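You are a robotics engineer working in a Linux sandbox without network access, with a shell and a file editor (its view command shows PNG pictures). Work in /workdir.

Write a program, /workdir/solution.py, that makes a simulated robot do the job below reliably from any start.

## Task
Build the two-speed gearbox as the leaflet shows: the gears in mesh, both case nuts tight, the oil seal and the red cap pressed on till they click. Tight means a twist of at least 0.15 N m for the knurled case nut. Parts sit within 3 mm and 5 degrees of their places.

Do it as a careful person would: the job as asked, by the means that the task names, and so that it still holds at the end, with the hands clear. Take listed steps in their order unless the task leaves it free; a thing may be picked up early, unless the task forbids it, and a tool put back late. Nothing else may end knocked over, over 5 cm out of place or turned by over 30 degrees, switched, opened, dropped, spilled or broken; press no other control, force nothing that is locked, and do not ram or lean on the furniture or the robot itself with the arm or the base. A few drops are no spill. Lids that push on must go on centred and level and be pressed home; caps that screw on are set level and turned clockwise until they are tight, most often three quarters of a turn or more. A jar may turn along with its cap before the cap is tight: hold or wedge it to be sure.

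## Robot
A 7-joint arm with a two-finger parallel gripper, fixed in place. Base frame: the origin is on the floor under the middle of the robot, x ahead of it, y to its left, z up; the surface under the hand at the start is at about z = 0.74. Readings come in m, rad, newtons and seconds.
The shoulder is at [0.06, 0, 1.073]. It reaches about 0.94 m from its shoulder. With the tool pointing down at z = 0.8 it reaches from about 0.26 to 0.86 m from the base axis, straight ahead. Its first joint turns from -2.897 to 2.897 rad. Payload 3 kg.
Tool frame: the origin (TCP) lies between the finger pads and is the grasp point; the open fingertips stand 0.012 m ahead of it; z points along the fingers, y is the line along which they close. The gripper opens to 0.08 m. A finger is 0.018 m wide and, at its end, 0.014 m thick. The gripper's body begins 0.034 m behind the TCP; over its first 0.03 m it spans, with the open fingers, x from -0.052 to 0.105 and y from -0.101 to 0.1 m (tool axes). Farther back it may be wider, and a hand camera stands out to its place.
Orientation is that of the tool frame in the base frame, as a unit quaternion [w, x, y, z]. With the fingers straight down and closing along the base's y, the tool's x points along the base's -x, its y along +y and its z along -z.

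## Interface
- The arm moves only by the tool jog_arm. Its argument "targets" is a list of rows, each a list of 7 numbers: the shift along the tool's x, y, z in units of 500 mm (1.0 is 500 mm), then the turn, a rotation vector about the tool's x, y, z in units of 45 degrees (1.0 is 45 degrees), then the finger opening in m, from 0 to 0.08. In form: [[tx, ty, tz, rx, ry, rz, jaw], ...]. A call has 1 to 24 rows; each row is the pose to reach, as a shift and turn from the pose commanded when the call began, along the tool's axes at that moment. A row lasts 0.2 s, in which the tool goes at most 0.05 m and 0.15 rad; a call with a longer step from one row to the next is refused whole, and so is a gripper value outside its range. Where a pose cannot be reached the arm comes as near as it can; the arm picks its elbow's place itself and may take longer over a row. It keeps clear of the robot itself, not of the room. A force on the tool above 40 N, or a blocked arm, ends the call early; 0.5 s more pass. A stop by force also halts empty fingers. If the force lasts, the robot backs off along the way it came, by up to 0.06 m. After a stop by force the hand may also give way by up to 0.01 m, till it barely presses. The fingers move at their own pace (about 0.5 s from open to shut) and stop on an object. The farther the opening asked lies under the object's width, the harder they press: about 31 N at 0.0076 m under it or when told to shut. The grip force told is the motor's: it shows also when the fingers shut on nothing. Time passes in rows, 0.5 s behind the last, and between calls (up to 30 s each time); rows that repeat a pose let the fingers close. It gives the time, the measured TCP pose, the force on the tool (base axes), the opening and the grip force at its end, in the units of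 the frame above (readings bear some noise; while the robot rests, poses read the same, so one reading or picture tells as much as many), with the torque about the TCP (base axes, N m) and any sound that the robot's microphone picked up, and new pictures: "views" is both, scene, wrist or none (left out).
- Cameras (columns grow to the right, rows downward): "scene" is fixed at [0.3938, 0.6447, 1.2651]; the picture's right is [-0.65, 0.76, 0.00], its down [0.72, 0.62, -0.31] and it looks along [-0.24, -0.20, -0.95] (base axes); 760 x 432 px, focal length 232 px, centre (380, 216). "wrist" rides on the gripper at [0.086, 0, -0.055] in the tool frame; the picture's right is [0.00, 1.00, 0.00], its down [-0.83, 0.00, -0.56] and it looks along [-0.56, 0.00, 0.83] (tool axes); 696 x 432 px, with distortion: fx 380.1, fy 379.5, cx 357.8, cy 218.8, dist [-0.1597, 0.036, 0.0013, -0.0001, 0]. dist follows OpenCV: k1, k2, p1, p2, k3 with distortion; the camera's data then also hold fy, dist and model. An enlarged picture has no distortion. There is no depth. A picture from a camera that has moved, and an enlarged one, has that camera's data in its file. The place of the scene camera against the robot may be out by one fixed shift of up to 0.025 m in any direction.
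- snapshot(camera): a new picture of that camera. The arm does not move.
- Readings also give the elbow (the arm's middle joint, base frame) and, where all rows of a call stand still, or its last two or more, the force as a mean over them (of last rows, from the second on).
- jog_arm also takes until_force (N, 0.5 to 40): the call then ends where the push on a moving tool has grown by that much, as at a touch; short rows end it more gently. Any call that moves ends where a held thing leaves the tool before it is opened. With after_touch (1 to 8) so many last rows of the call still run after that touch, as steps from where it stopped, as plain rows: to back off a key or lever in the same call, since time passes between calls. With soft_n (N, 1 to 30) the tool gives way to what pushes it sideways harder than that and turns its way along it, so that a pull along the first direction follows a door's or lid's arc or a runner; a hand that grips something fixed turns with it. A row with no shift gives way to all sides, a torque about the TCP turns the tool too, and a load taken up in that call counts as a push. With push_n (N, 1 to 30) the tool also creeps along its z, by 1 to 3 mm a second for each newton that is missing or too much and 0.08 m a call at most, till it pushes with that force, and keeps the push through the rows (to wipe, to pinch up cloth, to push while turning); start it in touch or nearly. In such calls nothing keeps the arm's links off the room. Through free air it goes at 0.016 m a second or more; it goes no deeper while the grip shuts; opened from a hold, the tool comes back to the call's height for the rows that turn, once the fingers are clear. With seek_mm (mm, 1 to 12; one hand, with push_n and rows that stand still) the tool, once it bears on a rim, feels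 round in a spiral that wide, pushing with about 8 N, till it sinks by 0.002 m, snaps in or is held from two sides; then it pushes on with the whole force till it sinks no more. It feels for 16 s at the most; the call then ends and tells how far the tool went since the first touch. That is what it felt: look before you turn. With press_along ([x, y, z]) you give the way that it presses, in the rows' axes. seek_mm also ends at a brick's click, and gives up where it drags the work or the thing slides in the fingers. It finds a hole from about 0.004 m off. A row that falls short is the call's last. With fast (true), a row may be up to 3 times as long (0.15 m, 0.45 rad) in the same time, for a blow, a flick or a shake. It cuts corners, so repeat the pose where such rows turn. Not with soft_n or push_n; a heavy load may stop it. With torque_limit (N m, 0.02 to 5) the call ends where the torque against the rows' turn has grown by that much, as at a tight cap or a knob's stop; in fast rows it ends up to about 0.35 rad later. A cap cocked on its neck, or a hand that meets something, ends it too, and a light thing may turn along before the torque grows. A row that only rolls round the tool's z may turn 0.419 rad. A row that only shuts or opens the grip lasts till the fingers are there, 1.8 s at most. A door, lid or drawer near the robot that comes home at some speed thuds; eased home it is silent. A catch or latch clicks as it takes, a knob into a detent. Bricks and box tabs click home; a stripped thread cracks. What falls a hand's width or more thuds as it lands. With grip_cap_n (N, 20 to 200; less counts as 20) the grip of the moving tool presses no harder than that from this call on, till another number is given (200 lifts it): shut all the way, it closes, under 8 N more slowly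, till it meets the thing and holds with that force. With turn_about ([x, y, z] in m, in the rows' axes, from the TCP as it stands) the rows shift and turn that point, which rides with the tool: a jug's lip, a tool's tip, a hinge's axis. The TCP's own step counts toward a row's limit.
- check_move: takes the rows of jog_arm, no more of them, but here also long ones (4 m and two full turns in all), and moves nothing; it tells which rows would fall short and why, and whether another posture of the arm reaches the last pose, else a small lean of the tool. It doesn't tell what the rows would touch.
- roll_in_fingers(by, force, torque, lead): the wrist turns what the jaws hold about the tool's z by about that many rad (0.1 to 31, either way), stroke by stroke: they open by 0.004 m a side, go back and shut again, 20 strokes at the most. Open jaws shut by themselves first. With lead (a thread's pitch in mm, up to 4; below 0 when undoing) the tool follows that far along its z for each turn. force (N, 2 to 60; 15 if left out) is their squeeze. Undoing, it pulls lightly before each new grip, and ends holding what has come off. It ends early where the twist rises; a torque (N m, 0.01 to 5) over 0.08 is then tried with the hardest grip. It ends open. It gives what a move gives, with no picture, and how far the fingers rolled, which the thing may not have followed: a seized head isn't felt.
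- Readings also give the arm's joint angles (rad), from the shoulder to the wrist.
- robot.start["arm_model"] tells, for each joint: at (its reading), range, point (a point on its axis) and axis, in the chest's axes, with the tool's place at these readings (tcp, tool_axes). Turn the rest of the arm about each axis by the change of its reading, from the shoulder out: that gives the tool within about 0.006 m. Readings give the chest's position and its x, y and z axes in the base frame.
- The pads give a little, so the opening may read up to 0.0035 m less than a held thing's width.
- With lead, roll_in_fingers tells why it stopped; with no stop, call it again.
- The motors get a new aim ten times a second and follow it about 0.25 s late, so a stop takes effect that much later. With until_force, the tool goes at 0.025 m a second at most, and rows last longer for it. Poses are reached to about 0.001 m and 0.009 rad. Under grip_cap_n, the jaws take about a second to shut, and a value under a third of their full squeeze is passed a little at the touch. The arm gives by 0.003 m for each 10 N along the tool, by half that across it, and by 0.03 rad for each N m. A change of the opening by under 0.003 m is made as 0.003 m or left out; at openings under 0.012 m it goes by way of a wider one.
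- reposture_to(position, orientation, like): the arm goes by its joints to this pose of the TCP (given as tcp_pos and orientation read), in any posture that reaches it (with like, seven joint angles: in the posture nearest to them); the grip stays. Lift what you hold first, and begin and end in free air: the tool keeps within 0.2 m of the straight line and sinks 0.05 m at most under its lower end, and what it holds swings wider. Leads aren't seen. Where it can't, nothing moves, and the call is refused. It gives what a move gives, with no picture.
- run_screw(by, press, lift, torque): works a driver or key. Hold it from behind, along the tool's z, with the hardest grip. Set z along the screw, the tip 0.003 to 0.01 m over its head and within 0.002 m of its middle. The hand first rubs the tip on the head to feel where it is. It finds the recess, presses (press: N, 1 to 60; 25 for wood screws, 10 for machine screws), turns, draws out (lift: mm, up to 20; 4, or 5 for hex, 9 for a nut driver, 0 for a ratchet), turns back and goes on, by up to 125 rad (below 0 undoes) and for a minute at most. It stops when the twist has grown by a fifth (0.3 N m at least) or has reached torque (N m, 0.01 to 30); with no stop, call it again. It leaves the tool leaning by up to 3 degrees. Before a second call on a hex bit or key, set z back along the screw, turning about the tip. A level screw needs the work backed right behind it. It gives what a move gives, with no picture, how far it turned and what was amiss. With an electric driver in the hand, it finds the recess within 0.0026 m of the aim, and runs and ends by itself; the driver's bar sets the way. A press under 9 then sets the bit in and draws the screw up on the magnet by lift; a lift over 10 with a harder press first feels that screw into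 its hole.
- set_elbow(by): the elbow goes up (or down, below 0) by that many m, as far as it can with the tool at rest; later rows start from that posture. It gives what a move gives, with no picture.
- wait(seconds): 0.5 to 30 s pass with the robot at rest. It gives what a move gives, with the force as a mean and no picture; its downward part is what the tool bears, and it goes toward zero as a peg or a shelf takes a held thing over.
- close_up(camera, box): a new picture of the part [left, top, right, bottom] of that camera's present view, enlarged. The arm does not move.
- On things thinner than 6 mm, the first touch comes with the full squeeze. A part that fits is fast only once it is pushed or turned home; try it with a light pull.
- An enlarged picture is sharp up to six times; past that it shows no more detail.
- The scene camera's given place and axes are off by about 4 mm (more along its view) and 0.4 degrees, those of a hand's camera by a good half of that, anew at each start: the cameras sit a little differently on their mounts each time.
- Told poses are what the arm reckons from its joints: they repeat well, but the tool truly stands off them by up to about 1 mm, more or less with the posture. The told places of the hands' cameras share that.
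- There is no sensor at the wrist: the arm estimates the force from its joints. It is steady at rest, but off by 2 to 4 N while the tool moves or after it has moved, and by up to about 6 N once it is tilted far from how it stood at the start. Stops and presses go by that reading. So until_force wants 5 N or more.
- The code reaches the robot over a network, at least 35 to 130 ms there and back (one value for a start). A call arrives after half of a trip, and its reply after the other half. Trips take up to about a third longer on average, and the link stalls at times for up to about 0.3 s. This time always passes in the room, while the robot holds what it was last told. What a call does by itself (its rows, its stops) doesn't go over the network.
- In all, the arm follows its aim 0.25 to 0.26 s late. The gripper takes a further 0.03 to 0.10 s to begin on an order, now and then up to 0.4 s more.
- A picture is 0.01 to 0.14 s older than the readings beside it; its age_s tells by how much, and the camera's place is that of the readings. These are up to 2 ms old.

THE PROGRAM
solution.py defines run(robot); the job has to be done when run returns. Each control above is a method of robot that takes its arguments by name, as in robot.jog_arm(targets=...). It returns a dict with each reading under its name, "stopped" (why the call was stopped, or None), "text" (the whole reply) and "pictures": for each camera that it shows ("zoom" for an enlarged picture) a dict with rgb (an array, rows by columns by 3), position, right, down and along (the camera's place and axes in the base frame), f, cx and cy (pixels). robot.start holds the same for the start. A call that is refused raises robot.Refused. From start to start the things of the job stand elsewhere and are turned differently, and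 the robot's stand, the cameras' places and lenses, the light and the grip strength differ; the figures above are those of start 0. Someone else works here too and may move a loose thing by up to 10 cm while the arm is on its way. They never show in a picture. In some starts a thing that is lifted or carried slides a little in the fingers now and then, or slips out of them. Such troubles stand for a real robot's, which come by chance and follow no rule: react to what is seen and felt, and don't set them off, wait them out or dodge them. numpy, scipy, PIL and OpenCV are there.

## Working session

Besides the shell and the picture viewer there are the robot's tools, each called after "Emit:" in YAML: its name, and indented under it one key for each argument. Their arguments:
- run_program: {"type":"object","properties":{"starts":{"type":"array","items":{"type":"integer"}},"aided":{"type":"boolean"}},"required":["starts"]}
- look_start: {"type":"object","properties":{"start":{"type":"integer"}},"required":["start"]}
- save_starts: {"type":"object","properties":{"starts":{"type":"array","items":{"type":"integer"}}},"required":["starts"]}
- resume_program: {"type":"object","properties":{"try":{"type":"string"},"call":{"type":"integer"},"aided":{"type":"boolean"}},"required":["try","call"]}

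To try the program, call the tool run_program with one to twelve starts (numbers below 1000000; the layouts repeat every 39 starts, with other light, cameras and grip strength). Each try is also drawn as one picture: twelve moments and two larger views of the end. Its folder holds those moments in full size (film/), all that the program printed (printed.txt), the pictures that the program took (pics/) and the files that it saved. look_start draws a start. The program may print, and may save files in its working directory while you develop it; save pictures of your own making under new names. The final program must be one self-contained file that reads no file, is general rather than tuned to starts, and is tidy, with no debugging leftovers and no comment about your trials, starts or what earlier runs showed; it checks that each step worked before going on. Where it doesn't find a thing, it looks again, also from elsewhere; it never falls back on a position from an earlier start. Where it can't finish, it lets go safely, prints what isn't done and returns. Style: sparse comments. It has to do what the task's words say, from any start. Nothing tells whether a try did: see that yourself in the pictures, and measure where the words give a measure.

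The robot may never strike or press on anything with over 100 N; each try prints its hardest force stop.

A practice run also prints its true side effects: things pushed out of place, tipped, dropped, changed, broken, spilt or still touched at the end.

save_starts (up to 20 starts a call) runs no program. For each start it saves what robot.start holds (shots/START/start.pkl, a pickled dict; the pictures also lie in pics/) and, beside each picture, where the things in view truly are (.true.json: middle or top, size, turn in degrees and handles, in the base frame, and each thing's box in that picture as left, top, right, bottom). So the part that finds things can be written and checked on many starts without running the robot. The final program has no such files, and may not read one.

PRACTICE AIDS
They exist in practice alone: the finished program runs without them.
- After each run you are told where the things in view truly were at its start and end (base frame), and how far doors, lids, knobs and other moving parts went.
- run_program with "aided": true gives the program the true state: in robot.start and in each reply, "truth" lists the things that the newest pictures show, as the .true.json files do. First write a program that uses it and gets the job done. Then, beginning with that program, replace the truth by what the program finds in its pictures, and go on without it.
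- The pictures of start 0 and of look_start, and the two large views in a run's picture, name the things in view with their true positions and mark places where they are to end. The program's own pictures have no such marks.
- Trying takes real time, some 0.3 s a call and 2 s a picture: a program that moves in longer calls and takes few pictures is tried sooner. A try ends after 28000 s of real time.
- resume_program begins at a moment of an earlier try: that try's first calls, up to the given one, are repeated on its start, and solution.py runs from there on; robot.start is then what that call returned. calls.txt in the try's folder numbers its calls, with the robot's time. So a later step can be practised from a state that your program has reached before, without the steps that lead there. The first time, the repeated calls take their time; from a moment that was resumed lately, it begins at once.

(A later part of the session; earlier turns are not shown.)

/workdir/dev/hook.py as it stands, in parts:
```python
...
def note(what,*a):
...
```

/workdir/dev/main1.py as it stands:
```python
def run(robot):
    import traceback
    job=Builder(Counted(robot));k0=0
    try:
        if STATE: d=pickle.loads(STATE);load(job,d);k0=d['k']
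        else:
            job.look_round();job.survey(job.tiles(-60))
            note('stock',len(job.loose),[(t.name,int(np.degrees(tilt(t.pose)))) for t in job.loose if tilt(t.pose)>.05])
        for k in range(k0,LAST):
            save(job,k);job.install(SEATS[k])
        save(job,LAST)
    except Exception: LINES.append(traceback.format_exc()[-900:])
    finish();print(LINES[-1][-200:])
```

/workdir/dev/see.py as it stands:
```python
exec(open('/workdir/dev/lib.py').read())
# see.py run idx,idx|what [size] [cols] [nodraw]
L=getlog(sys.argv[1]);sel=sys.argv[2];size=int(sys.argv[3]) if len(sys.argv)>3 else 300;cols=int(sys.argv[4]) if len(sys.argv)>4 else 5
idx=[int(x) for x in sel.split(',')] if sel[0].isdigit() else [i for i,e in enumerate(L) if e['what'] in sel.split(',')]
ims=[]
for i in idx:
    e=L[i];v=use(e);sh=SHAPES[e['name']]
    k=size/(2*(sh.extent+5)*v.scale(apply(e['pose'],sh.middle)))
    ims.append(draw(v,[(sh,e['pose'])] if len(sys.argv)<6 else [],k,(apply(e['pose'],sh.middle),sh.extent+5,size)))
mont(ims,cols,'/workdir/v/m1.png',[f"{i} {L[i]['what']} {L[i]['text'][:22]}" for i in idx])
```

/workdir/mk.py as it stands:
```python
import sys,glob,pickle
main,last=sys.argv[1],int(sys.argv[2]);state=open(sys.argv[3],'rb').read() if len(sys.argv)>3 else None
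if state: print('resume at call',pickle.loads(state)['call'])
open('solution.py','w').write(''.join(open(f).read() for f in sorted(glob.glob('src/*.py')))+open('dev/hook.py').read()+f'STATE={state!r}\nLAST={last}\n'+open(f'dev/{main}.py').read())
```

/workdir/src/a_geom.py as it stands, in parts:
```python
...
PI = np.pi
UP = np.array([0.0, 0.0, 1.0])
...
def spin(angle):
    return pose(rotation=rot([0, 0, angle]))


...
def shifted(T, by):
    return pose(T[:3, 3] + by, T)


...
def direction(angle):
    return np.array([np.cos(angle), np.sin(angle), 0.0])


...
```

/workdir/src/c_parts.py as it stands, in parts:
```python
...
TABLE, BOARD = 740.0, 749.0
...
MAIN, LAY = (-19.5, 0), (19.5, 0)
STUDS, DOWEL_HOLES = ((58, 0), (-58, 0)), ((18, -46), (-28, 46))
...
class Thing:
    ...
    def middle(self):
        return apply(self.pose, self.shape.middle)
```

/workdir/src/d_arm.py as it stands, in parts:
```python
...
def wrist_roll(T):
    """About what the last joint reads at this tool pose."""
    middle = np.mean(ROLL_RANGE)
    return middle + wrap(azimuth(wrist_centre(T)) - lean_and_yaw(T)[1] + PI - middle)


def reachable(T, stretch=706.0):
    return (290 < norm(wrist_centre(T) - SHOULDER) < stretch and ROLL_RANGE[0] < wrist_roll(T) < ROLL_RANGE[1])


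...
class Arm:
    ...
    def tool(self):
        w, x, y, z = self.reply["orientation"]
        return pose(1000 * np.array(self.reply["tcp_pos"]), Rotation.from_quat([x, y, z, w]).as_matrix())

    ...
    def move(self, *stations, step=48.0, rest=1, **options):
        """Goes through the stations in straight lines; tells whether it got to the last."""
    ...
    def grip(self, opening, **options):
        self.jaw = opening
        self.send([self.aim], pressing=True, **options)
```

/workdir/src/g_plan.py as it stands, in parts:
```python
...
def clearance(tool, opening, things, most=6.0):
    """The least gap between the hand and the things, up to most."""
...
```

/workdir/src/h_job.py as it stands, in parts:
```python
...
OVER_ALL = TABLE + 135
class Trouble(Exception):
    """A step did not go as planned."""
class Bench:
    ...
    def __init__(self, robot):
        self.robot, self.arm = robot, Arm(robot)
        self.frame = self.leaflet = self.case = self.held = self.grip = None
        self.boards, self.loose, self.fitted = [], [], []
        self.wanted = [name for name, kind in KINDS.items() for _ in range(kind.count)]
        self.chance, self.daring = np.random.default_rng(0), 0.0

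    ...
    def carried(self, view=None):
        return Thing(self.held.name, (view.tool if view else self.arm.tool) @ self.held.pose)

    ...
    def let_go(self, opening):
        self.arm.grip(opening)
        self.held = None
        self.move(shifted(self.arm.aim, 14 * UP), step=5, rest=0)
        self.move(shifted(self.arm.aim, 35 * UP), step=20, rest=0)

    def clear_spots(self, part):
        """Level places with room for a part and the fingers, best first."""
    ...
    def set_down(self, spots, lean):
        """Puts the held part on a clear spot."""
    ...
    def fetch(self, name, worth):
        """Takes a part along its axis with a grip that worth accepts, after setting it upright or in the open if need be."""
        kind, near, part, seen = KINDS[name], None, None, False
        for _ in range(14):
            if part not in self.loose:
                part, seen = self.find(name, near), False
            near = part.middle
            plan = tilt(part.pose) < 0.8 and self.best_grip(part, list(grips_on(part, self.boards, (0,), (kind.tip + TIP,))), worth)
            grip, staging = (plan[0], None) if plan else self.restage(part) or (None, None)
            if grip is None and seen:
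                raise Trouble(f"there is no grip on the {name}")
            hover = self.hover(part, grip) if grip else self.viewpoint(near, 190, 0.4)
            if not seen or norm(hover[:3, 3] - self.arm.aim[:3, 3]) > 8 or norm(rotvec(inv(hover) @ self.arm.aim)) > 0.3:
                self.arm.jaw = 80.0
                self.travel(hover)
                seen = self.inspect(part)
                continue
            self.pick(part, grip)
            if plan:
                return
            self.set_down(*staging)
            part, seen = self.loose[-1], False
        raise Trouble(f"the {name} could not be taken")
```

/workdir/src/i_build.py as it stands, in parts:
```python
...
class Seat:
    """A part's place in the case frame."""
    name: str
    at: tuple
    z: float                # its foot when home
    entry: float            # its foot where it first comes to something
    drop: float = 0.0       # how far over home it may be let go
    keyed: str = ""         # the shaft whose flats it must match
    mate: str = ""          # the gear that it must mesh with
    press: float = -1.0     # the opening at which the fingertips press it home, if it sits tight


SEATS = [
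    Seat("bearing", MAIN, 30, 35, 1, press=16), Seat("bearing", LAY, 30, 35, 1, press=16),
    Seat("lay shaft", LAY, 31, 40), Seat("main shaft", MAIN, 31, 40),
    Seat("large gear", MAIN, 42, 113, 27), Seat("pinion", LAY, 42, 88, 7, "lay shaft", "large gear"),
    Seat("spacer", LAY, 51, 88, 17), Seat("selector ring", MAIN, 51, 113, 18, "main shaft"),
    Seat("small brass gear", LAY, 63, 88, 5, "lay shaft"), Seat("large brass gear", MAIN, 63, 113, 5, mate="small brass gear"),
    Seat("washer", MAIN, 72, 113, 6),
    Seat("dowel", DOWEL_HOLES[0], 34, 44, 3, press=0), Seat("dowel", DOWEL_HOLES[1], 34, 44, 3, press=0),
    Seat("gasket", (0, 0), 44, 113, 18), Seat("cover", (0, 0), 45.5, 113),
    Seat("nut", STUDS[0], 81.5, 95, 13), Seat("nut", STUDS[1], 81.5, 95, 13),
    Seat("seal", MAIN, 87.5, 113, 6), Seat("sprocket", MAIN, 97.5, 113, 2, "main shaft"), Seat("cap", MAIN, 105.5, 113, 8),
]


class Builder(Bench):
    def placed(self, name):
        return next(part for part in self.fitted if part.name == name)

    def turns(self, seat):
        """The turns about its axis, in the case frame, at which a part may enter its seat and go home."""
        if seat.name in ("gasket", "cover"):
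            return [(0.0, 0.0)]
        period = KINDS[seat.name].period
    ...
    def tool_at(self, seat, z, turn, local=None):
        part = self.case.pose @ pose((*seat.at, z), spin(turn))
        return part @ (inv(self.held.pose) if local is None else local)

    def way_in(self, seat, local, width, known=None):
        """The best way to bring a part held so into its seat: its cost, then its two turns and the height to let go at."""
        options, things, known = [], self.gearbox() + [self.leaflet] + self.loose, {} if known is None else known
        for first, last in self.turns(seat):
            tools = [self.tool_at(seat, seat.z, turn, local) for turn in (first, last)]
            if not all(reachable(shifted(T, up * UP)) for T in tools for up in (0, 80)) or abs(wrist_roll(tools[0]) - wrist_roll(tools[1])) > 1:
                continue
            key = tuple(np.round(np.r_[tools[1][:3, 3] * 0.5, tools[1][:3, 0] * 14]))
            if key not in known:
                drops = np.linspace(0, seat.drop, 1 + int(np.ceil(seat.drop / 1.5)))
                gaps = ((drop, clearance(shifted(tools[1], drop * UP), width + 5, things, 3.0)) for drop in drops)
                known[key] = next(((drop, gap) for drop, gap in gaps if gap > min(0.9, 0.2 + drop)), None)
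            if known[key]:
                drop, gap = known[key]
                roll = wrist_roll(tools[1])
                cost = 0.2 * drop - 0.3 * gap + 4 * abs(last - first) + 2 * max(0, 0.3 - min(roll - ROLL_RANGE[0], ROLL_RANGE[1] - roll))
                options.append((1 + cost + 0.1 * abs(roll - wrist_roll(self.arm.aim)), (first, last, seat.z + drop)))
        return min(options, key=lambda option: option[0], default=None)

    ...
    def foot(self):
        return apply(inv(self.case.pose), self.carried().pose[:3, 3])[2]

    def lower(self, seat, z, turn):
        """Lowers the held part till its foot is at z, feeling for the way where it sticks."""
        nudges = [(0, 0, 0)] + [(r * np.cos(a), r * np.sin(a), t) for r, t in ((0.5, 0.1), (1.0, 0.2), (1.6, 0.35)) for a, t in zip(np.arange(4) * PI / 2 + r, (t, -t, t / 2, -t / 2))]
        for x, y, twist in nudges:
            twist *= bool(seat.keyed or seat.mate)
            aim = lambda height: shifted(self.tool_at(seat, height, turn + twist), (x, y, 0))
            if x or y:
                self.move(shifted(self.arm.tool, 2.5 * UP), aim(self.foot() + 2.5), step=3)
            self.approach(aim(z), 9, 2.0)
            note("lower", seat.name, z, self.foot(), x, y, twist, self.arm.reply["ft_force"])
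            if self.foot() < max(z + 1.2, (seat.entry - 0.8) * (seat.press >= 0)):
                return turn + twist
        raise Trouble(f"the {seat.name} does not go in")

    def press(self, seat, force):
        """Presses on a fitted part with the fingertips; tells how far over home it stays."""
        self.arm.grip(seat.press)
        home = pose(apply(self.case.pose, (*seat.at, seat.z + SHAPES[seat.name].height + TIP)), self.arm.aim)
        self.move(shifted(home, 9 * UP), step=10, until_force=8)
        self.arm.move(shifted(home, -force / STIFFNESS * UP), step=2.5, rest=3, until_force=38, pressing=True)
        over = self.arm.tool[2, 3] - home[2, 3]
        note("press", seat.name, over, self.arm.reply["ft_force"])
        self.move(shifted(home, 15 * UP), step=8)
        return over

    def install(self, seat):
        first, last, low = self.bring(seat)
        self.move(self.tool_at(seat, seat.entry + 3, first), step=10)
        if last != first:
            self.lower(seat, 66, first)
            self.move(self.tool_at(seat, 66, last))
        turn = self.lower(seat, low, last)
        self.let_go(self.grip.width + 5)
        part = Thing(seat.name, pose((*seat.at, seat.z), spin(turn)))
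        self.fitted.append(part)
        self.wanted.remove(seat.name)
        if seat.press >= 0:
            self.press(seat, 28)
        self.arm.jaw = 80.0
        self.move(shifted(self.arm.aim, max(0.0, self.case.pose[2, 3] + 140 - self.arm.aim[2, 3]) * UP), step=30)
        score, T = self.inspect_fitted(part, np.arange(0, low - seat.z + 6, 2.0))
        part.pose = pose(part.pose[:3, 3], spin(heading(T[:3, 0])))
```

Emit:
resume_program:
  try: "015_start0"
  call: 64

```text
start 0: the program ran to its end; ended at 121 s after 13 calls; force stops 0; side effects: gb bearing1 is still touched; picture: runs/017_start0/film.png
truly, at the start (base frame, m): gearbox case middle [0.149, 0.58, 0.787], turned -2.0 degrees; ball bearing middle [-0.022, 0.628, 0.754], turned 104.0 degrees; ball bearing middle [-0.124, 0.578, 0.754], turned -18.0 degrees; long main shaft middle [-0.067, 0.53, 0.791], turned 0.0 degrees; short lay shaft middle [0.029, 0.45, 0.777], turned -53.0 degrees; large gear middle [0.348, 0.425, 0.753], turned 56.0 degrees; small pinion middle [0.494, 0.41, 0.753], turned -97.0 degrees; black selector ring middle [0.559, 0.418, 0.755], turned 88.0 degrees; bronze spacer middle [0.559, 0.616, 0.755], turned -35.0 degrees; large brass gear middle [0.329, 0.554, 0.753], turned -17.0 degrees; small brass gear middle [0.411, 0.688, 0.753], turned 107.0 degrees; thrust washer middle [0.492, 0.531, 0.758], turned -2.0 degrees; brass dowel middle [0.035, 0.699, 0.76], turned -111.0 degrees; green case gasket middle [-0.184, 0.493, 0.758], turned 0.0 degrees; gearbox cover middle [-0.238, 0.644, 0.773], turned -77.0 degrees; chain sprocket middle [0.327, 0.634, 0.753], turned -2.0 degrees
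truly, at the end (base frame, m): gearbox case middle [0.149, 0.58, 0.787], turned -2.0 degrees; ball bearing middle [0.129, 0.581, 0.775], turned 65.0 degrees; ball bearing middle [0.168, 0.579, 0.775], turned -83.0 degrees; short lay shaft middle [0.029, 0.45, 0.777], turned -53.0 degrees; large gear middle [0.348, 0.425, 0.753], turned 56.0 degrees; small pinion middle [0.494, 0.41, 0.753], turned -97.0 degrees; black selector ring middle [0.559, 0.418, 0.755], turned 88.0 degrees; bronze spacer middle [0.559, 0.616, 0.755], turned -35.0 degrees; large brass gear middle [0.329, 0.554, 0.753], turned -17.0 degrees; small brass gear middle [0.411, 0.688, 0.753], turned 107.0 degrees; thrust washer middle [0.492, 0.531, 0.758], turned -2.0 degrees; brass dowel middle [0.035, 0.699, 0.76], turned -111.0 degrees; gearbox cover middle [-0.238, 0.644, 0.773], turned -77.0 degrees; chain sprocket middle [0.327, 0.634, 0.753], turned -2.0 degrees; knurled case nut middle [-0.061, 0.407, 0.748], turned 9.0 degrees; green oil seal middle [0.27, 0.625, 0.749], turned 147.0 degrees
begin [168.4 579.7 822.1] -1.3 [-1.7, 0.1, 1.2] 0.06 30.1 
over [168.3 579.4 795.9] -1.3 [-1.7, 1.8, 1.2] 0.1 30.1 
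down [168.1 579.3 791.2] -1.3 [-1.4, -0.6, 9.0] 0.05 30.1 
1 [167.8 579.2 790.4] -4.9 [-1.2, -2.6, 8.9] -0.01 30.1 
2 [167.9 579.3 789.7] -8.1 [-0.9, -0.6, 6.6] 0.09 30.1 
3 [167.9 579.4 789.2] -11.7 [-2.0, 0.7, 4.8] 0.17 30.1 
4 [167.8 579.4 788.8] -14.8 [-1.1, -0.4, 3.2] 0.35 30.1 
5 [168.1 579.4 788.1] -18.6 [-3.3, -0.5, 4.9] 0.24 30.1 
6 [168.2 579.7 788. ] -21.4 [-0.8, 2.2, 2.2] 0.38 30.1 
7 [168.  579.6 787.8] -25.1 [-2.1, 0.0, 2.1] 0.26 30.1 
8 [168.  579.5 787.6] -28.5 [-1.8, 0.6, 4.2] 0.26 30.1 
9 [167.9 579.4 787.6] -32.0 [-0.3, 1.6, 4.0] 0.33 30.1 
10 [167.9 579.4 787.6] -35.4 [-2.5, 1.7, 3.8] 0.3 30.1 
11 [168.  579.3 787.6] -39.3 [-1.5, 0.8, 0.7] 0.18 30.1
```

```bash
cd /workdir && python3 - <<'EOF'
p='src/i_build.py';s=open(p).read()
a=s.index('    def lower(self');b=s.index('    def press(self')
s=s[:a]+'''    def lower(self, seat, z, turn):
        """Lowers the held part till its foot is at z, turning it to and fro so that it finds its way."""
        slack = (self.arm.aim[:3, 3] - self.arm.tool[:3, 3]) * (1, 1, 0)
        offsets = [np.zeros(3)] * 2 + [r * direction(k * PI / 2 + r) for r in (0.8, 1.6) for k in range(4)]
        for number, offset in enumerate(offsets):
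            sway = seat.sway if number == 0 else max(seat.sway, 0.1 * bool(seat.keyed or seat.mate))
            if offset.any():
                self.move(shifted(self.arm.tool, 2.5 * UP), shifted(self.tool_at(seat, self.foot() + 2.5, turn), offset + slack), step=3)
            pushed = z - (3.0 if seat.tight else 0.3)
            heights = np.r_[np.arange(self.foot() - 1.5, pushed, -1.5), np.full(14 if seat.tight or number else 1, pushed)]
            turns = turn + sway * np.sin(np.arange(len(heights))[::-1] * min(PI / 2, 0.13 / max(sway, 0.01)))
            poses = [shifted(self.tool_at(seat, *row), offset + slack) for row in zip(heights, turns)]
            self.arm.move(*poses, until_force=20 if seat.tight else 10, pressing=True)
            note("lower", seat.name, z, self.foot(), number, self.arm.reply["ft_force"])
            if self.foot() < z + 1.2:
                return
        raise Trouble(f"the {seat.name} does not go in")

'''+s[b:]
s=s.replace('''    press: float = -1.0     # the opening at which the fingertips press it home, if it sits tight
''','''    sway: float = 0.0       # how far it is turned to and fro on its way in
    tight: bool = False
''')
a=s.index('SEATS = [');b=s.index('class Builder')
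s=s[:a]+'''SEATS = [
    *[Seat("bearing", at, 30, 35, 1, sway=0.25, tight=True) for at in (MAIN, LAY)],
    Seat("lay shaft", LAY, 31, 40, sway=0.12, tight=True), Seat("main shaft", MAIN, 31, 40, sway=0.12, tight=True),
    Seat("large gear", MAIN, 42, 113, 27, sway=0.04), Seat("pinion", LAY, 42, 88, 7, "lay shaft", "large gear", 0.02),
    Seat("spacer", LAY, 51, 88, 17, sway=0.06), Seat("selector ring", MAIN, 51, 113, 18, "main shaft", sway=0.02),
    Seat("small brass gear", LAY, 63, 88, 5, "lay shaft", sway=0.02),
    Seat("large brass gear", MAIN, 63, 113, 5, mate="small brass gear", sway=0.02),
    Seat("washer", MAIN, 72, 113, 6),
    *[Seat("dowel", at, 34, 44, 3, sway=0.2, tight=True) for at in DOWEL_HOLES],
    Seat("gasket", (0, 0), 44, 113, 18), Seat("cover", (0, 0), 45.5, 113),
    *[Seat("nut", at, 81.5, 95, 13) for at in STUDS],
    Seat("seal", MAIN, 87.5, 113, 6), Seat("sprocket", MAIN, 97.5, 113, 2, "main shaft", sway=0.02), Seat("cap", MAIN, 105.5, 113, 8),
]


'''+s[b:]
s=s.replace('''            tools = [self.tool_at(seat, seat.z, turn, local) for turn in (first, last)]
            if not all(reachable(shifted(T, up * UP)) for T in tools for up in (0, 80)) or abs(wrist_roll(tools[0]) - wrist_roll(tools[1])) > 1:
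                continue
''','''            tools = [self.tool_at(seat, seat.z, turn, local) for turn in (first, last, last - seat.sway, last + seat.sway)]
            if not all(reachable(shifted(T, up * UP)) for T in tools for up in (0, 80)) or np.ptp([wrist_roll(T) for T in tools]) > 1:
                continue
''')
s=s.replace('''gaps = ((drop, clearance(shifted(tools[1], drop * UP), width + 5, things, 3.0)) for drop in drops)''',
'''swayed = tools[2:] if seat.sway > 0.1 else []
                gaps = ((drop, min([clearance(shifted(tools[1], drop * UP), width + 5, things, 3.0)]
                                   + [clearance(shifted(T, drop * UP), width, things, 3.0) for T in swayed])) for drop in drops)''')
s=s.replace("turn = self.lower(seat, low, last)","self.lower(seat, low, last)").replace("spin(turn)))\n        self.fitted","spin(last)))\n        self.fitted")
s=s.replace('''        if seat.press >= 0:
            self.press(seat, 28)
''','')
s=s.replace("def press(self, seat, force):","def press(self, seat, opening, force):").replace("self.arm.grip(seat.press)","self.arm.grip(opening)")
open(p,'w').write(s)
EOF
cat > dev/l.sh <<'EOF'
#!/bin/bash
# l.sh RUN [from-line-pattern]
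cut -c1-${W:-120} /workdir/runs/$1*/lines.txt | grep -v '\[jog_arm\] stopped in row [0-9]*: touch$'
EOF
chmod +x dev/l.sh; python3 mk.py main1 15 runs/012_start0/state00.pkl
```

```text
resume at call 34
```

Emit:
resume_program:
  try: "012_start0"
  call: 34

```text
start 0: the program ran to its end; ended at 204 s after 78 calls; force stops 0; side effects: none; picture: runs/018_start0/film.png
truly, at the start (base frame, m): gearbox case middle [0.149, 0.58, 0.787], turned -2.0 degrees; ball bearing middle [-0.022, 0.628, 0.754], turned 104.0 degrees; ball bearing middle [-0.124, 0.578, 0.754], turned -18.0 degrees; long main shaft middle [-0.067, 0.53, 0.791], turned 0.0 degrees; short lay shaft middle [0.029, 0.45, 0.777], turned -53.0 degrees; large gear middle [0.348, 0.425, 0.753], turned 56.0 degrees; small pinion middle [0.494, 0.41, 0.753], turned -97.0 degrees; black selector ring middle [0.559, 0.418, 0.755], turned 88.0 degrees; bronze spacer middle [0.559, 0.616, 0.755], turned -35.0 degrees; large brass gear middle [0.329, 0.554, 0.753], turned -17.0 degrees; small brass gear middle [0.411, 0.688, 0.753], turned 107.0 degrees; thrust washer middle [0.492, 0.531, 0.758], turned -2.0 degrees; brass dowel middle [0.035, 0.699, 0.76], turned -111.0 degrees; green case gasket middle [-0.184, 0.493, 0.758], turned 0.0 degrees; gearbox cover middle [-0.238, 0.644, 0.773], turned -77.0 degrees; chain sprocket middle [0.327, 0.634, 0.753], turned -2.0 degrees
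truly, at the end (base frame, m): gearbox case middle [0.149, 0.58, 0.787], turned -2.0 degrees; ball bearing middle [0.129, 0.58, 0.775], turned -134.0 degrees; ball bearing middle [0.168, 0.579, 0.775], turned 44.0 degrees; long main shaft middle [0.129, 0.58, 0.811], turned -17.0 degrees; short lay shaft middle [0.168, 0.579, 0.799], turned -62.0 degrees; large gear middle [0.157, 0.406, 0.745], turned -13.0 degrees; small pinion middle [0.494, 0.41, 0.753], turned -97.0 degrees; black selector ring middle [0.559, 0.418, 0.755], turned 88.0 degrees; bronze spacer middle [0.559, 0.616, 0.755], turned -35.0 degrees; large brass gear middle [0.329, 0.554, 0.753], turned -17.0 degrees; small brass gear middle [0.411, 0.688, 0.753], turned 107.0 degrees; thrust washer middle [0.492, 0.531, 0.758], turned -2.0 degrees; brass dowel middle [0.035, 0.699, 0.76], turned -111.0 degrees; brass dowel middle [-0.06, 0.724, 0.751], turned -90.0 degrees; green case gasket middle [-0.184, 0.493, 0.758], turned 0.0 degrees; gearbox cover middle [-0.238, 0.644, 0.773], turned -77.0 degrees
, in travel
    self.move(*stations, goal)
    ~~~~~~~~~^^^^^^^^^^^^^^^^^
  File "solution.py", line 1057, in move
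    raise Trouble("the arm stopped short")
<run_path>.Trouble: the arm stopped short
```

```bash
cd /workdir && dev/l.sh 018; python3 dev/see.py 018_start0 inspect,held,fitted 300 5
```

```text
34 ==== state 0 bearing t=61 cpu=1
36 inspect#0 bearing 0.84 [-22.1 628.  754. ] tilt 0
39 gripped bearing 30.40 32 30.90
43 held#1 bearing 0.81 [-0.51 -0.04  0.15] [-0.1 -0.  -0.7]
44 case#2  0.68 [ 0.07  0.13 -0.12] [0.  0.  0.1]
47 lower bearing 30.00 29.17 0 [-1.4, -0.2, 6.0]
52 fitted#3 bearing 0.85 [-19.65  -0.19  30.82] [-2.000e-01  1.000e-01  1.346e+02]
52 ==== state 1 bearing t=95 cpu=4
54 inspect#4 bearing 0.88 [-124.   577.9  754. ] tilt 0
56 inspect#5 bearing 0.87 [-123.6  578.1  754. ] tilt 0
59 gripped bearing 30.70 32 30.70
62 held#6 bearing 0.83 [ 0.02 -0.42 -0.22] [ 0.1 -0.1 -0. ]
63 case#7  0.67 [0.42 0.19 0.09] [ 0.1 -0.  -0. ]
66 lower bearing 30.00 28.95 0 [-2.1, -0.2, 7.9]
71 fitted#8 bearing 0.81 [19.12  0.13 30.44] [ 0.1  0.1 76.1]
71 ==== state 2 lay shaft t=129 cpu=9
73 inspect#9 lay shaft 0.66 [ 29.  450.1 777.5] tilt 0
76 gripped lay shaft 13.00 13 31.30
79 held#10 lay shaft 0.72 [ 0.48 -0.43  0.76] [-0.2 -1.5  0. ]
80 case#11  0.62 [-0.4  -0.09 -0.05] [-0. -0.  0.]
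83 lower lay shaft 31.00 31.14 0 [-1.0, 1.5, 8.3]
88 fitted#12 lay shaft 0.79 [19.07  0.31 30.96] [-0.   1.   0.3]
88 ==== state 3 main shaft t=156 cpu=11
90 inspect#13 main shaft 0.31 [-67.5 529.9 791. ] tilt 0
93 gripped main shaft 11.80 12 31.10
96 held#14 main shaft 0.66 [-0.5   0.21  0.08] [ 0.4  0.5 -0. ]
97 case#15  0.61 [-0.03  0.08  0.22] [-0.   0.   0.1]
100 lower main shaft 31.00 30.02 0 [-3.0, 3.2, 5.8]
105 fitted#16 main shaft 0.69 [-19.81   0.17  30.5 ] [  0.5   0.6 104.8]
105 ==== state 4 large gear t=185 cpu=15
107 inspect#17 large gear 0.65 [348.  425.4 753.5] tilt 0
110 gripped large gear 54.60 55.70 30.60
112   [jog_arm] stopped in row 11: the held thing left the tool; the commanded pose is now the measured one | stopped in
Traceback (most recent call last):
  File "solution.py", line 1558, in run
    save(job,k);job.install(SEATS[k])
                ~~~~~~~~~~~^^^^^^^^^^
  File "solution.py", line 1495, in install
    first, last, low = self.bring(seat)
                       ~~~~~~~~~~^^^^^^
  File "solution.py", line 1452, in bring
    self.travel(self.tool_at(seat, over, way[1][0]))
    ~~~~~~~~~~~^^^^^^^^^^^^^^^^^^^^^^^^^^^^^^^^^^^^^
  File "solution.py", line 1072, in travel
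    self.move(*stations, goal)
    ~~~~~~~~~^^^^^^^^^^^^^^^^^
  File "solution.py", line 1057, in move
    raise Trouble("the arm stopped short")
<run_path>.Trouble: the arm stopped short
```

View /workdir/v/m1.png

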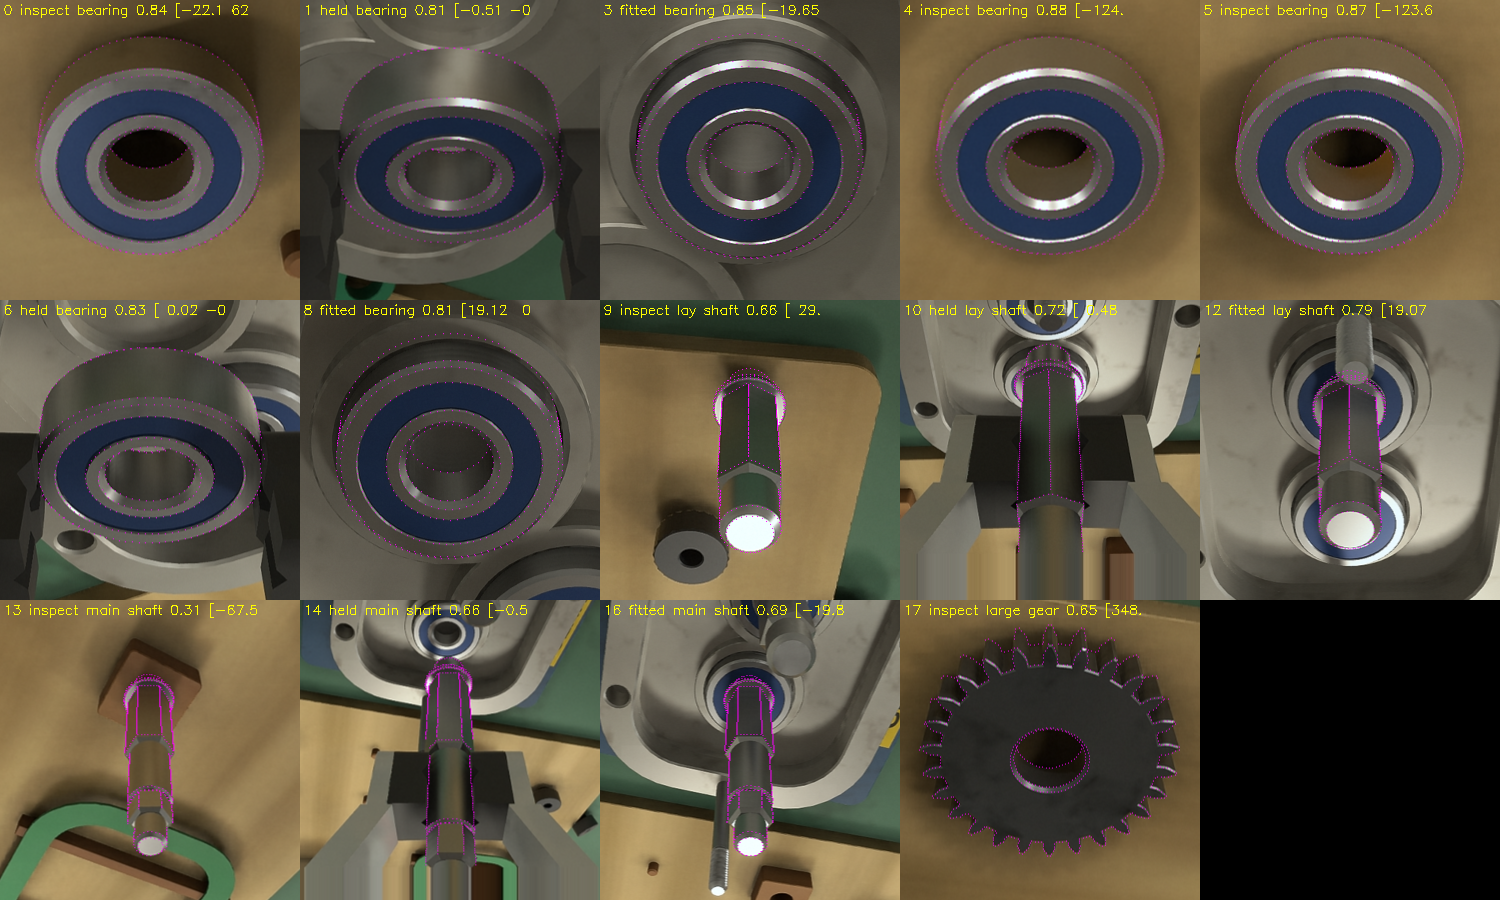

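```bash
cd /workdir && python3 - <<'EOF'
p='src/i_build.py';s=open(p).read()
s=s.rstrip()+'''

    def recover(self):
        """Frees the hand after a trouble."""
        if self.held and abs(self.arm.width - self.grip.width + 1) > 4.5:
            self.last_seen[self.held.name] = np.r_[self.carried().middle[:2], BOARD]
            self.held = None
        self.arm.move(shifted(self.arm.tool, max(0.0, OVER_ALL + 40 - self.arm.tool[2, 3]) * UP), step=10)
        if self.held:
            self.set_down(self.clear_spots(self.carried()), 0.0)

    def fit_in(self, seat):
        for _ in range(4):
            try:
                return self.install(seat)
            except Trouble as trouble:
                note("TROUBLE", trouble)
                self.recover()
        raise Trouble(f"the {seat.name} is not fitted")


'''
open(p,'w').write(s)
p='src/h_job.py';s=open(p).read()
s=s.replace("self.boards, self.loose, self.fitted = [], [], []","self.boards, self.loose, self.fitted, self.last_seen = [], [], [], {}")
s=s.replace("KINDS[name], None, None, False","KINDS[name], self.last_seen.get(name), None, False")
open(p,'w').write(s)
EOF
sed -i 's/job.install(SEATS\[k\])/job.fit_in(SEATS[k])/' dev/main1.py; python3 mk.py main1 15 runs/018_start0/state04.pkl
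```

```text
resume at call 105
```

Emit:
resume_program:
  try: "018_start0"
  call: 105

```text
start 0: the program ran to its end; ended at 271 s after 56 calls; force stops 1, the hardest at 86 N; side effects: none; picture: runs/019_start0/film.png
truly, at the start (base frame, m): gearbox case middle [0.149, 0.58, 0.787], turned -2.0 degrees; ball bearing middle [-0.022, 0.628, 0.754], turned 104.0 degrees; ball bearing middle [-0.124, 0.578, 0.754], turned -18.0 degrees; long main shaft middle [-0.067, 0.53, 0.791], turned 0.0 degrees; short lay shaft middle [0.029, 0.45, 0.777], turned -53.0 degrees; large gear middle [0.348, 0.425, 0.753], turned 56.0 degrees; small pinion middle [0.494, 0.41, 0.753], turned -97.0 degrees; black selector ring middle [0.559, 0.418, 0.755], turned 88.0 degrees; bronze spacer middle [0.559, 0.616, 0.755], turned -35.0 degrees; large brass gear middle [0.329, 0.554, 0.753], turned -17.0 degrees; small brass gear middle [0.411, 0.688, 0.753], turned 107.0 degrees; thrust washer middle [0.492, 0.531, 0.758], turned -2.0 degrees; brass dowel middle [0.035, 0.699, 0.76], turned -111.0 degrees; green case gasket middle [-0.184, 0.493, 0.758], turned 0.0 degrees; gearbox cover middle [-0.238, 0.644, 0.773], turned -77.0 degrees; chain sprocket middle [0.327, 0.634, 0.753], turned -2.0 degrees
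truly, at the end (base frame, m): gearbox case middle [0.154, 0.588, 0.787], turned -1.0 degrees; ball bearing middle [-0.022, 0.626, 0.754], turned 99.0 degrees; ball bearing middle [-0.124, 0.578, 0.754], turned -18.0 degrees; long main shaft middle [-0.067, 0.53, 0.791], turned 0.0 degrees; short lay shaft middle [0.029, 0.45, 0.777], turned -53.0 degrees; large gear middle [0.352, 0.45, 0.753], turned -81.0 degrees; small pinion middle [0.494, 0.41, 0.753], turned -97.0 degrees; black selector ring middle [0.559, 0.418, 0.755], turned 88.0 degrees; bronze spacer middle [0.559, 0.616, 0.755], turned -35.0 degrees; large brass gear middle [0.329, 0.554, 0.753], turned -17.0 degrees; small brass gear middle [0.411, 0.688, 0.753], turned 107.0 degrees; thrust washer middle [0.492, 0.531, 0.758], turned -2.0 degrees; green case gasket middle [-0.184, 0.493, 0.758], turned 0.0 degrees; gearbox cover middle [-0.238, 0.644, 0.773], turned -77.0 degrees; chain sprocket middle [0.327, 0.634, 0.753], turned -2.0 degrees; knurled case nut middle [-0.061, 0.407, 0.748], turned 9.0 degrees
b.fit_in(SEATS[k])
                ~~~~~~~~~~^^^^^^^^^^
  File "solution.py", line 1526, in fit_in
    raise Trouble(f"the {seat.name} is not fitted")
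<run_path>.Trouble: the large gear is not fitted
```

```bash
cd /workdir && dev/l.sh 019; sed -n '33,46p;100,112p' runs/019_start0/calls.txt | tr '\n' ';'; echo;  sed -n '33,46p' runs/018_start0/calls.txt | tr '\n' ';'
```

```text
105 ==== state 4 large gear t=172 cpu=1
106   [jog_arm] out of reach, approached as far as the arm can: row 13 (row 13: the arm is stretched; short by 0.009 m a
106 TROUBLE the arm stopped short
109 inspect#0 large gear 0.68 [347.3 425.3 753.5] tilt 0
112 gripped large gear 54.90 55.70 30.80
115 held#1 large gear 0.84 [-0.84 -0.85 -0.66] [ 0.   0.1 -0. ]
116 case#2  0.14 [ 0.74 -1.9  -0.21] [-0.   0.   0.4]
116 TROUBLE the case is not where it was
119 held#3 large gear 0.80 [-0.06 -0.07 -0.05] [ 0.1 -0.1 -0. ]
127 inspect#4 large gear 0.69 [352.5 449.4 753.5] tilt 0
130 gripped large gear 54.90 55.70 31.20
133 held#5 large gear 0.73 [-1.41 -0.78 -0.6 ] [0.1 0.1 0.1]
134 case#6  0.11 [-0.35 -0.18 -0.08] [-0.  -0.  -0.2]
134 TROUBLE the case is not where it was
137 held#7 large gear 0.76 [-0.01 -0.06 -0.03] [ 0. -0. -0.]
145 inspect#8 large gear 0.68 [352.1 449.5 753.5] tilt 0
148 gripped large gear 54.90 55.70 30.30
151 held#9 large gear 0.75 [ 0.06 -0.67 -0.31] [ 0.2 -0.   0.1]
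152 case#10  0.13 [-0.53 -1.09  0.01] [-0. -0. -1.]
152 TROUBLE the case is not where it was
155 held#11 large gear 0.79 [-0.11 -0.41 -0.23] [-0. -0. -0.]
Traceback (most recent call last):
  File "solution.py", line 1576, in run
    save(job,k);job.fit_in(SEATS[k])
                ~~~~~~~~~~^^^^^^^^^^
  File "solution.py", line 1526, in fit_in
    raise Trouble(f"the {seat.name} is not fitted")
<run_path>.Trouble: the large gear is not fitted

33 60.6 s jog_arm;34 60.7 s close_up;35 66.0 s jog_arm;36 66.0 s close_up;37 68.6 s jog_arm;38 70.8 s jog_arm;39 71.8 s jog_arm;40 73.2 s jog_arm;41 74.7 s jog_arm;42 78.1 s jog_arm;43 78.2 s close_up;44 78.5 s close_up;45 79.7 s jog_arm;46 81.1 s jog_arm;100 167.8 s jog_arm;101 168.7 s jog_arm;102 169.9 s jog_arm;103 170.9 s jog_arm;104 171.9 s jog_arm;105 172.0 s close_up;106 179.1 s jog_arm;107 180.1 s jog_arm;108 187.2 s jog_arm;109 187.2 s close_up;110 190.3 s jog_arm;111 192.3 s jog_arm;112 193.8 s jog_arm;
33 60.6 s jog_arm;34 60.7 s close_up;35 66.0 s jog_arm;36 66.0 s close_up;37 68.6 s jog_arm;38 70.8 s jog_arm;39 71.8 s jog_arm;40 73.2 s jog_arm;41 78.9 s jog_arm;42 82.3 s jog_arm;43 82.4 s close_up;44 82.7 s close_up;45 84.0 s jog_arm;46 85.3 s jog_arm;
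```

```bash
cd /workdir
python3 mk.py main1 15
```

```text
(no output)
```

Emit:
run_program:
  starts: [3,5,6]

```text
start 3: the program ran to its end; ended at 16 s after 5 calls; force stops 0; side effects: none; picture: runs/020_start3/film.png
truly, at the start (base frame, m): gearbox case middle [0.169, 0.594, 0.787], turned 0.0 degrees; ball bearing middle [0.022, 0.456, 0.753], turned 135.0 degrees; ball bearing middle [-0.056, 0.557, 0.754], turned 117.0 degrees; long main shaft middle [-0.086, 0.47, 0.791], turned -10.0 degrees; short lay shaft middle [0.011, 0.567, 0.777], turned 70.0 degrees; large gear middle [0.357, 0.395, 0.753], turned -23.0 degrees; small pinion middle [0.468, 0.376, 0.753], turned 33.0 degrees; black selector ring middle [0.573, 0.519, 0.755], turned 26.0 degrees; bronze spacer middle [0.489, 0.494, 0.755], turned 132.0 degrees; large brass gear middle [0.52, 0.586, 0.753], turned -127.0 degrees; small brass gear middle [0.526, 0.437, 0.753], turned 27.0 degrees; thrust washer middle [0.527, 0.523, 0.758], turned 4.0 degrees; brass dowel middle [0.024, 0.637, 0.76], turned -87.0 degrees; green case gasket middle [-0.208, 0.454, 0.758], turned -10.0 degrees; gearbox cover middle [-0.229, 0.606, 0.773], turned -135.0 degrees; chain sprocket middle [0.338, 0.601, 0.753], turned 16.0 degrees
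truly, at the end (base frame, m): gearbox case middle [0.169, 0.594, 0.787], turned 0.0 degrees; ball bearing middle [0.022, 0.456, 0.753], turned 135.0 degrees; ball bearing middle [-0.056, 0.557, 0.754], turned 117.0 degrees; long main shaft middle [-0.086, 0.47, 0.791], turned -10.0 degrees; short lay shaft middle [0.011, 0.567, 0.777], turned 70.0 degrees; large gear middle [0.357, 0.395, 0.753], turned -23.0 degrees; small pinion middle [0.468, 0.376, 0.753], turned 33.0 degrees; black selector ring middle [0.573, 0.519, 0.755], turned 26.0 degrees; bronze spacer middle [0.489, 0.494, 0.755], turned 132.0 degrees; large brass gear middle [0.52, 0.586, 0.753], turned -127.0 degrees; small brass gear middle [0.526, 0.437, 0.753], turned 27.0 degrees; thrust washer middle [0.527, 0.523, 0.758], turned 4.0 degrees; brass dowel middle [0.024, 0.637, 0.76], turned -87.0 degrees; brass dowel middle [-0.108, 0.658, 0.76], turned 11.0 degrees; green case gasket middle [-0.208, 0.454, 0.758], turned -10.0 degrees; gearbox cover middle [-0.229, 0.606, 0.773], turned -135.0 degrees
, in travel
    self.move(*stations, goal)
    ~~~~~~~~~^^^^^^^^^^^^^^^^^
  File "solution.py", line 1057, in move
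    raise Trouble("the arm stopped short")
<run_path>.Trouble: the arm stopped short

start 5: the program ran to its end; ended at 14 s after 5 calls; force stops 0; side effects: none; picture: runs/020_start5/film.png
truly, at the start (base frame, m): gearbox case middle [0.569, 0.405, 0.787], turned -42.0 degrees; ball bearing middle [0.469, 0.61, 0.754], turned -35.0 degrees; ball bearing middle [0.427, 0.478, 0.754], turned 37.0 degrees; long main shaft middle [0.318, 0.496, 0.791], turned -37.0 degrees; short lay shaft middle [0.411, 0.432, 0.768], turned -27.0 degrees; large gear middle [0.595, 0.165, 0.753], turned -151.0 degrees; small pinion middle [0.875, 0.253, 0.753], turned -139.0 degrees; black selector ring middle [0.755, 0.054, 0.755], turned 27.0 degrees; bronze spacer middle [0.595, 0.249, 0.755], turned 134.0 degrees; large brass gear middle [0.877, 0.156, 0.753], turned -155.0 degrees; small brass gear middle [0.677, 0.28, 0.753], turned -16.0 degrees; thrust washer middle [0.78, 0.149, 0.758], turned -43.0 degrees; brass dowel middle [0.392, 0.538, 0.76], turned 101.0 degrees; brass dowel middle [0.558, 0.576, 0.751], turned -19.0 degrees; green case gasket middle [0.203, 0.537, 0.758], turned -37.0 degrees; gearbox cover middle [0.216, 0.706, 0.771], turned 172.0 degrees
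truly, at the end (base frame, m): gearbox case middle [0.569, 0.405, 0.787], turned -42.0 degrees; ball bearing middle [0.469, 0.61, 0.754], turned -35.0 degrees; ball bearing middle [0.427, 0.478, 0.754], turned 37.0 degrees; long main shaft middle [0.318, 0.496, 0.791], turned -37.0 degrees; short lay shaft middle [0.411, 0.432, 0.768], turned -27.0 degrees; large gear middle [0.595, 0.165, 0.753], turned -151.0 degrees; small pinion middle [0.875, 0.253, 0.753], turned -139.0 degrees; black selector ring middle [0.755, 0.054, 0.755], turned 27.0 degrees; bronze spacer middle [0.595, 0.249, 0.755], turned 134.0 degrees; large brass gear middle [0.877, 0.156, 0.753], turned -155.0 degrees; small brass gear middle [0.677, 0.28, 0.753], turned -16.0 degrees; thrust washer middle [0.78, 0.149, 0.758], turned -43.0 degrees; brass dowel middle [0.392, 0.538, 0.76], turned 101.0 degrees; brass dowel middle [0.558, 0.576, 0.751], turned -19.0 degrees; green case gasket middle [0.203, 0.537, 0.758], turned -37.0 degrees; gearbox cover middle [0.216, 0.706, 0.771], turned 172.0 degrees
, in travel
    self.move(*stations, goal)
    ~~~~~~~~~^^^^^^^^^^^^^^^^^
  File "solution.py", line 1057, in move
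    raise Trouble("the arm stopped short")
<run_path>.Trouble: the arm stopped short

start 6: the program ran to its end; ended at 629 s after 360 calls; force stops 0; side effects: none; picture: runs/020_start6/film.png
truly, at the start (base frame, m): gearbox case middle [0.566, -0.165, 0.787], turned -89.0 degrees; ball bearing middle [0.567, -0.016, 0.754], turned -72.0 degrees; ball bearing middle [0.471, -0.02, 0.752], turned -7.0 degrees; long main shaft middle [0.471, 0.09, 0.791], turned -91.0 degrees; short lay shaft middle [0.665, 0.112, 0.768], turned -113.0 degrees; large gear middle [0.444, -0.284, 0.753], turned 89.0 degrees; small pinion middle [0.513, -0.283, 0.753], turned 83.0 degrees; black selector ring middle [0.388, -0.559, 0.755], turned -173.0 degrees; bronze spacer middle [0.465, -0.478, 0.755], turned -11.0 degrees; large brass gear middle [0.655, -0.463, 0.753], turned -87.0 degrees; small brass gear middle [0.607, -0.313, 0.753], turned 115.0 degrees; thrust washer middle [0.508, -0.486, 0.758], turned -90.0 degrees; brass dowel middle [0.455, 0.121, 0.76], turned -26.0 degrees; green case gasket middle [0.436, 0.208, 0.758], turned -91.0 degrees; gearbox cover middle [0.582, 0.257, 0.773], turned 16.0 degrees; chain sprocket middle [0.51, -0.561, 0.753], turned -115.0 degrees
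truly, at the end (base frame, m): gearbox case middle [0.566, -0.165, 0.787], turned -89.0 degrees; long main shaft middle [0.566, -0.146, 0.811], turned -120.0 degrees; gearbox cover middle [0.567, -0.165, 0.809], turned -88.0 degrees; chain sprocket middle [0.51, -0.561, 0.753], turned -115.0 degrees; knurled case nut middle [0.602, 0.13, 0.755], turned 154.0 degrees; knurled case nut middle [0.644, 0.062, 0.755], turned 52.0 degrees; green oil seal middle [0.579, -0.524, 0.753], turned 169.0 degrees; red shaft cap middle [0.616, -0.537, 0.755], turned -5.0 degrees; gearbox leaflet middle [0.825, -0.215, 0.873], turned -90.0 degrees; gear board middle [0.513, -0.416, 0.748], turned -90.0 degrees; gearbox shaft board middle [0.507, 0.135, 0.75], turned -91.0 degrees
360 ==== state 15 nut t=628 cpu=83
```

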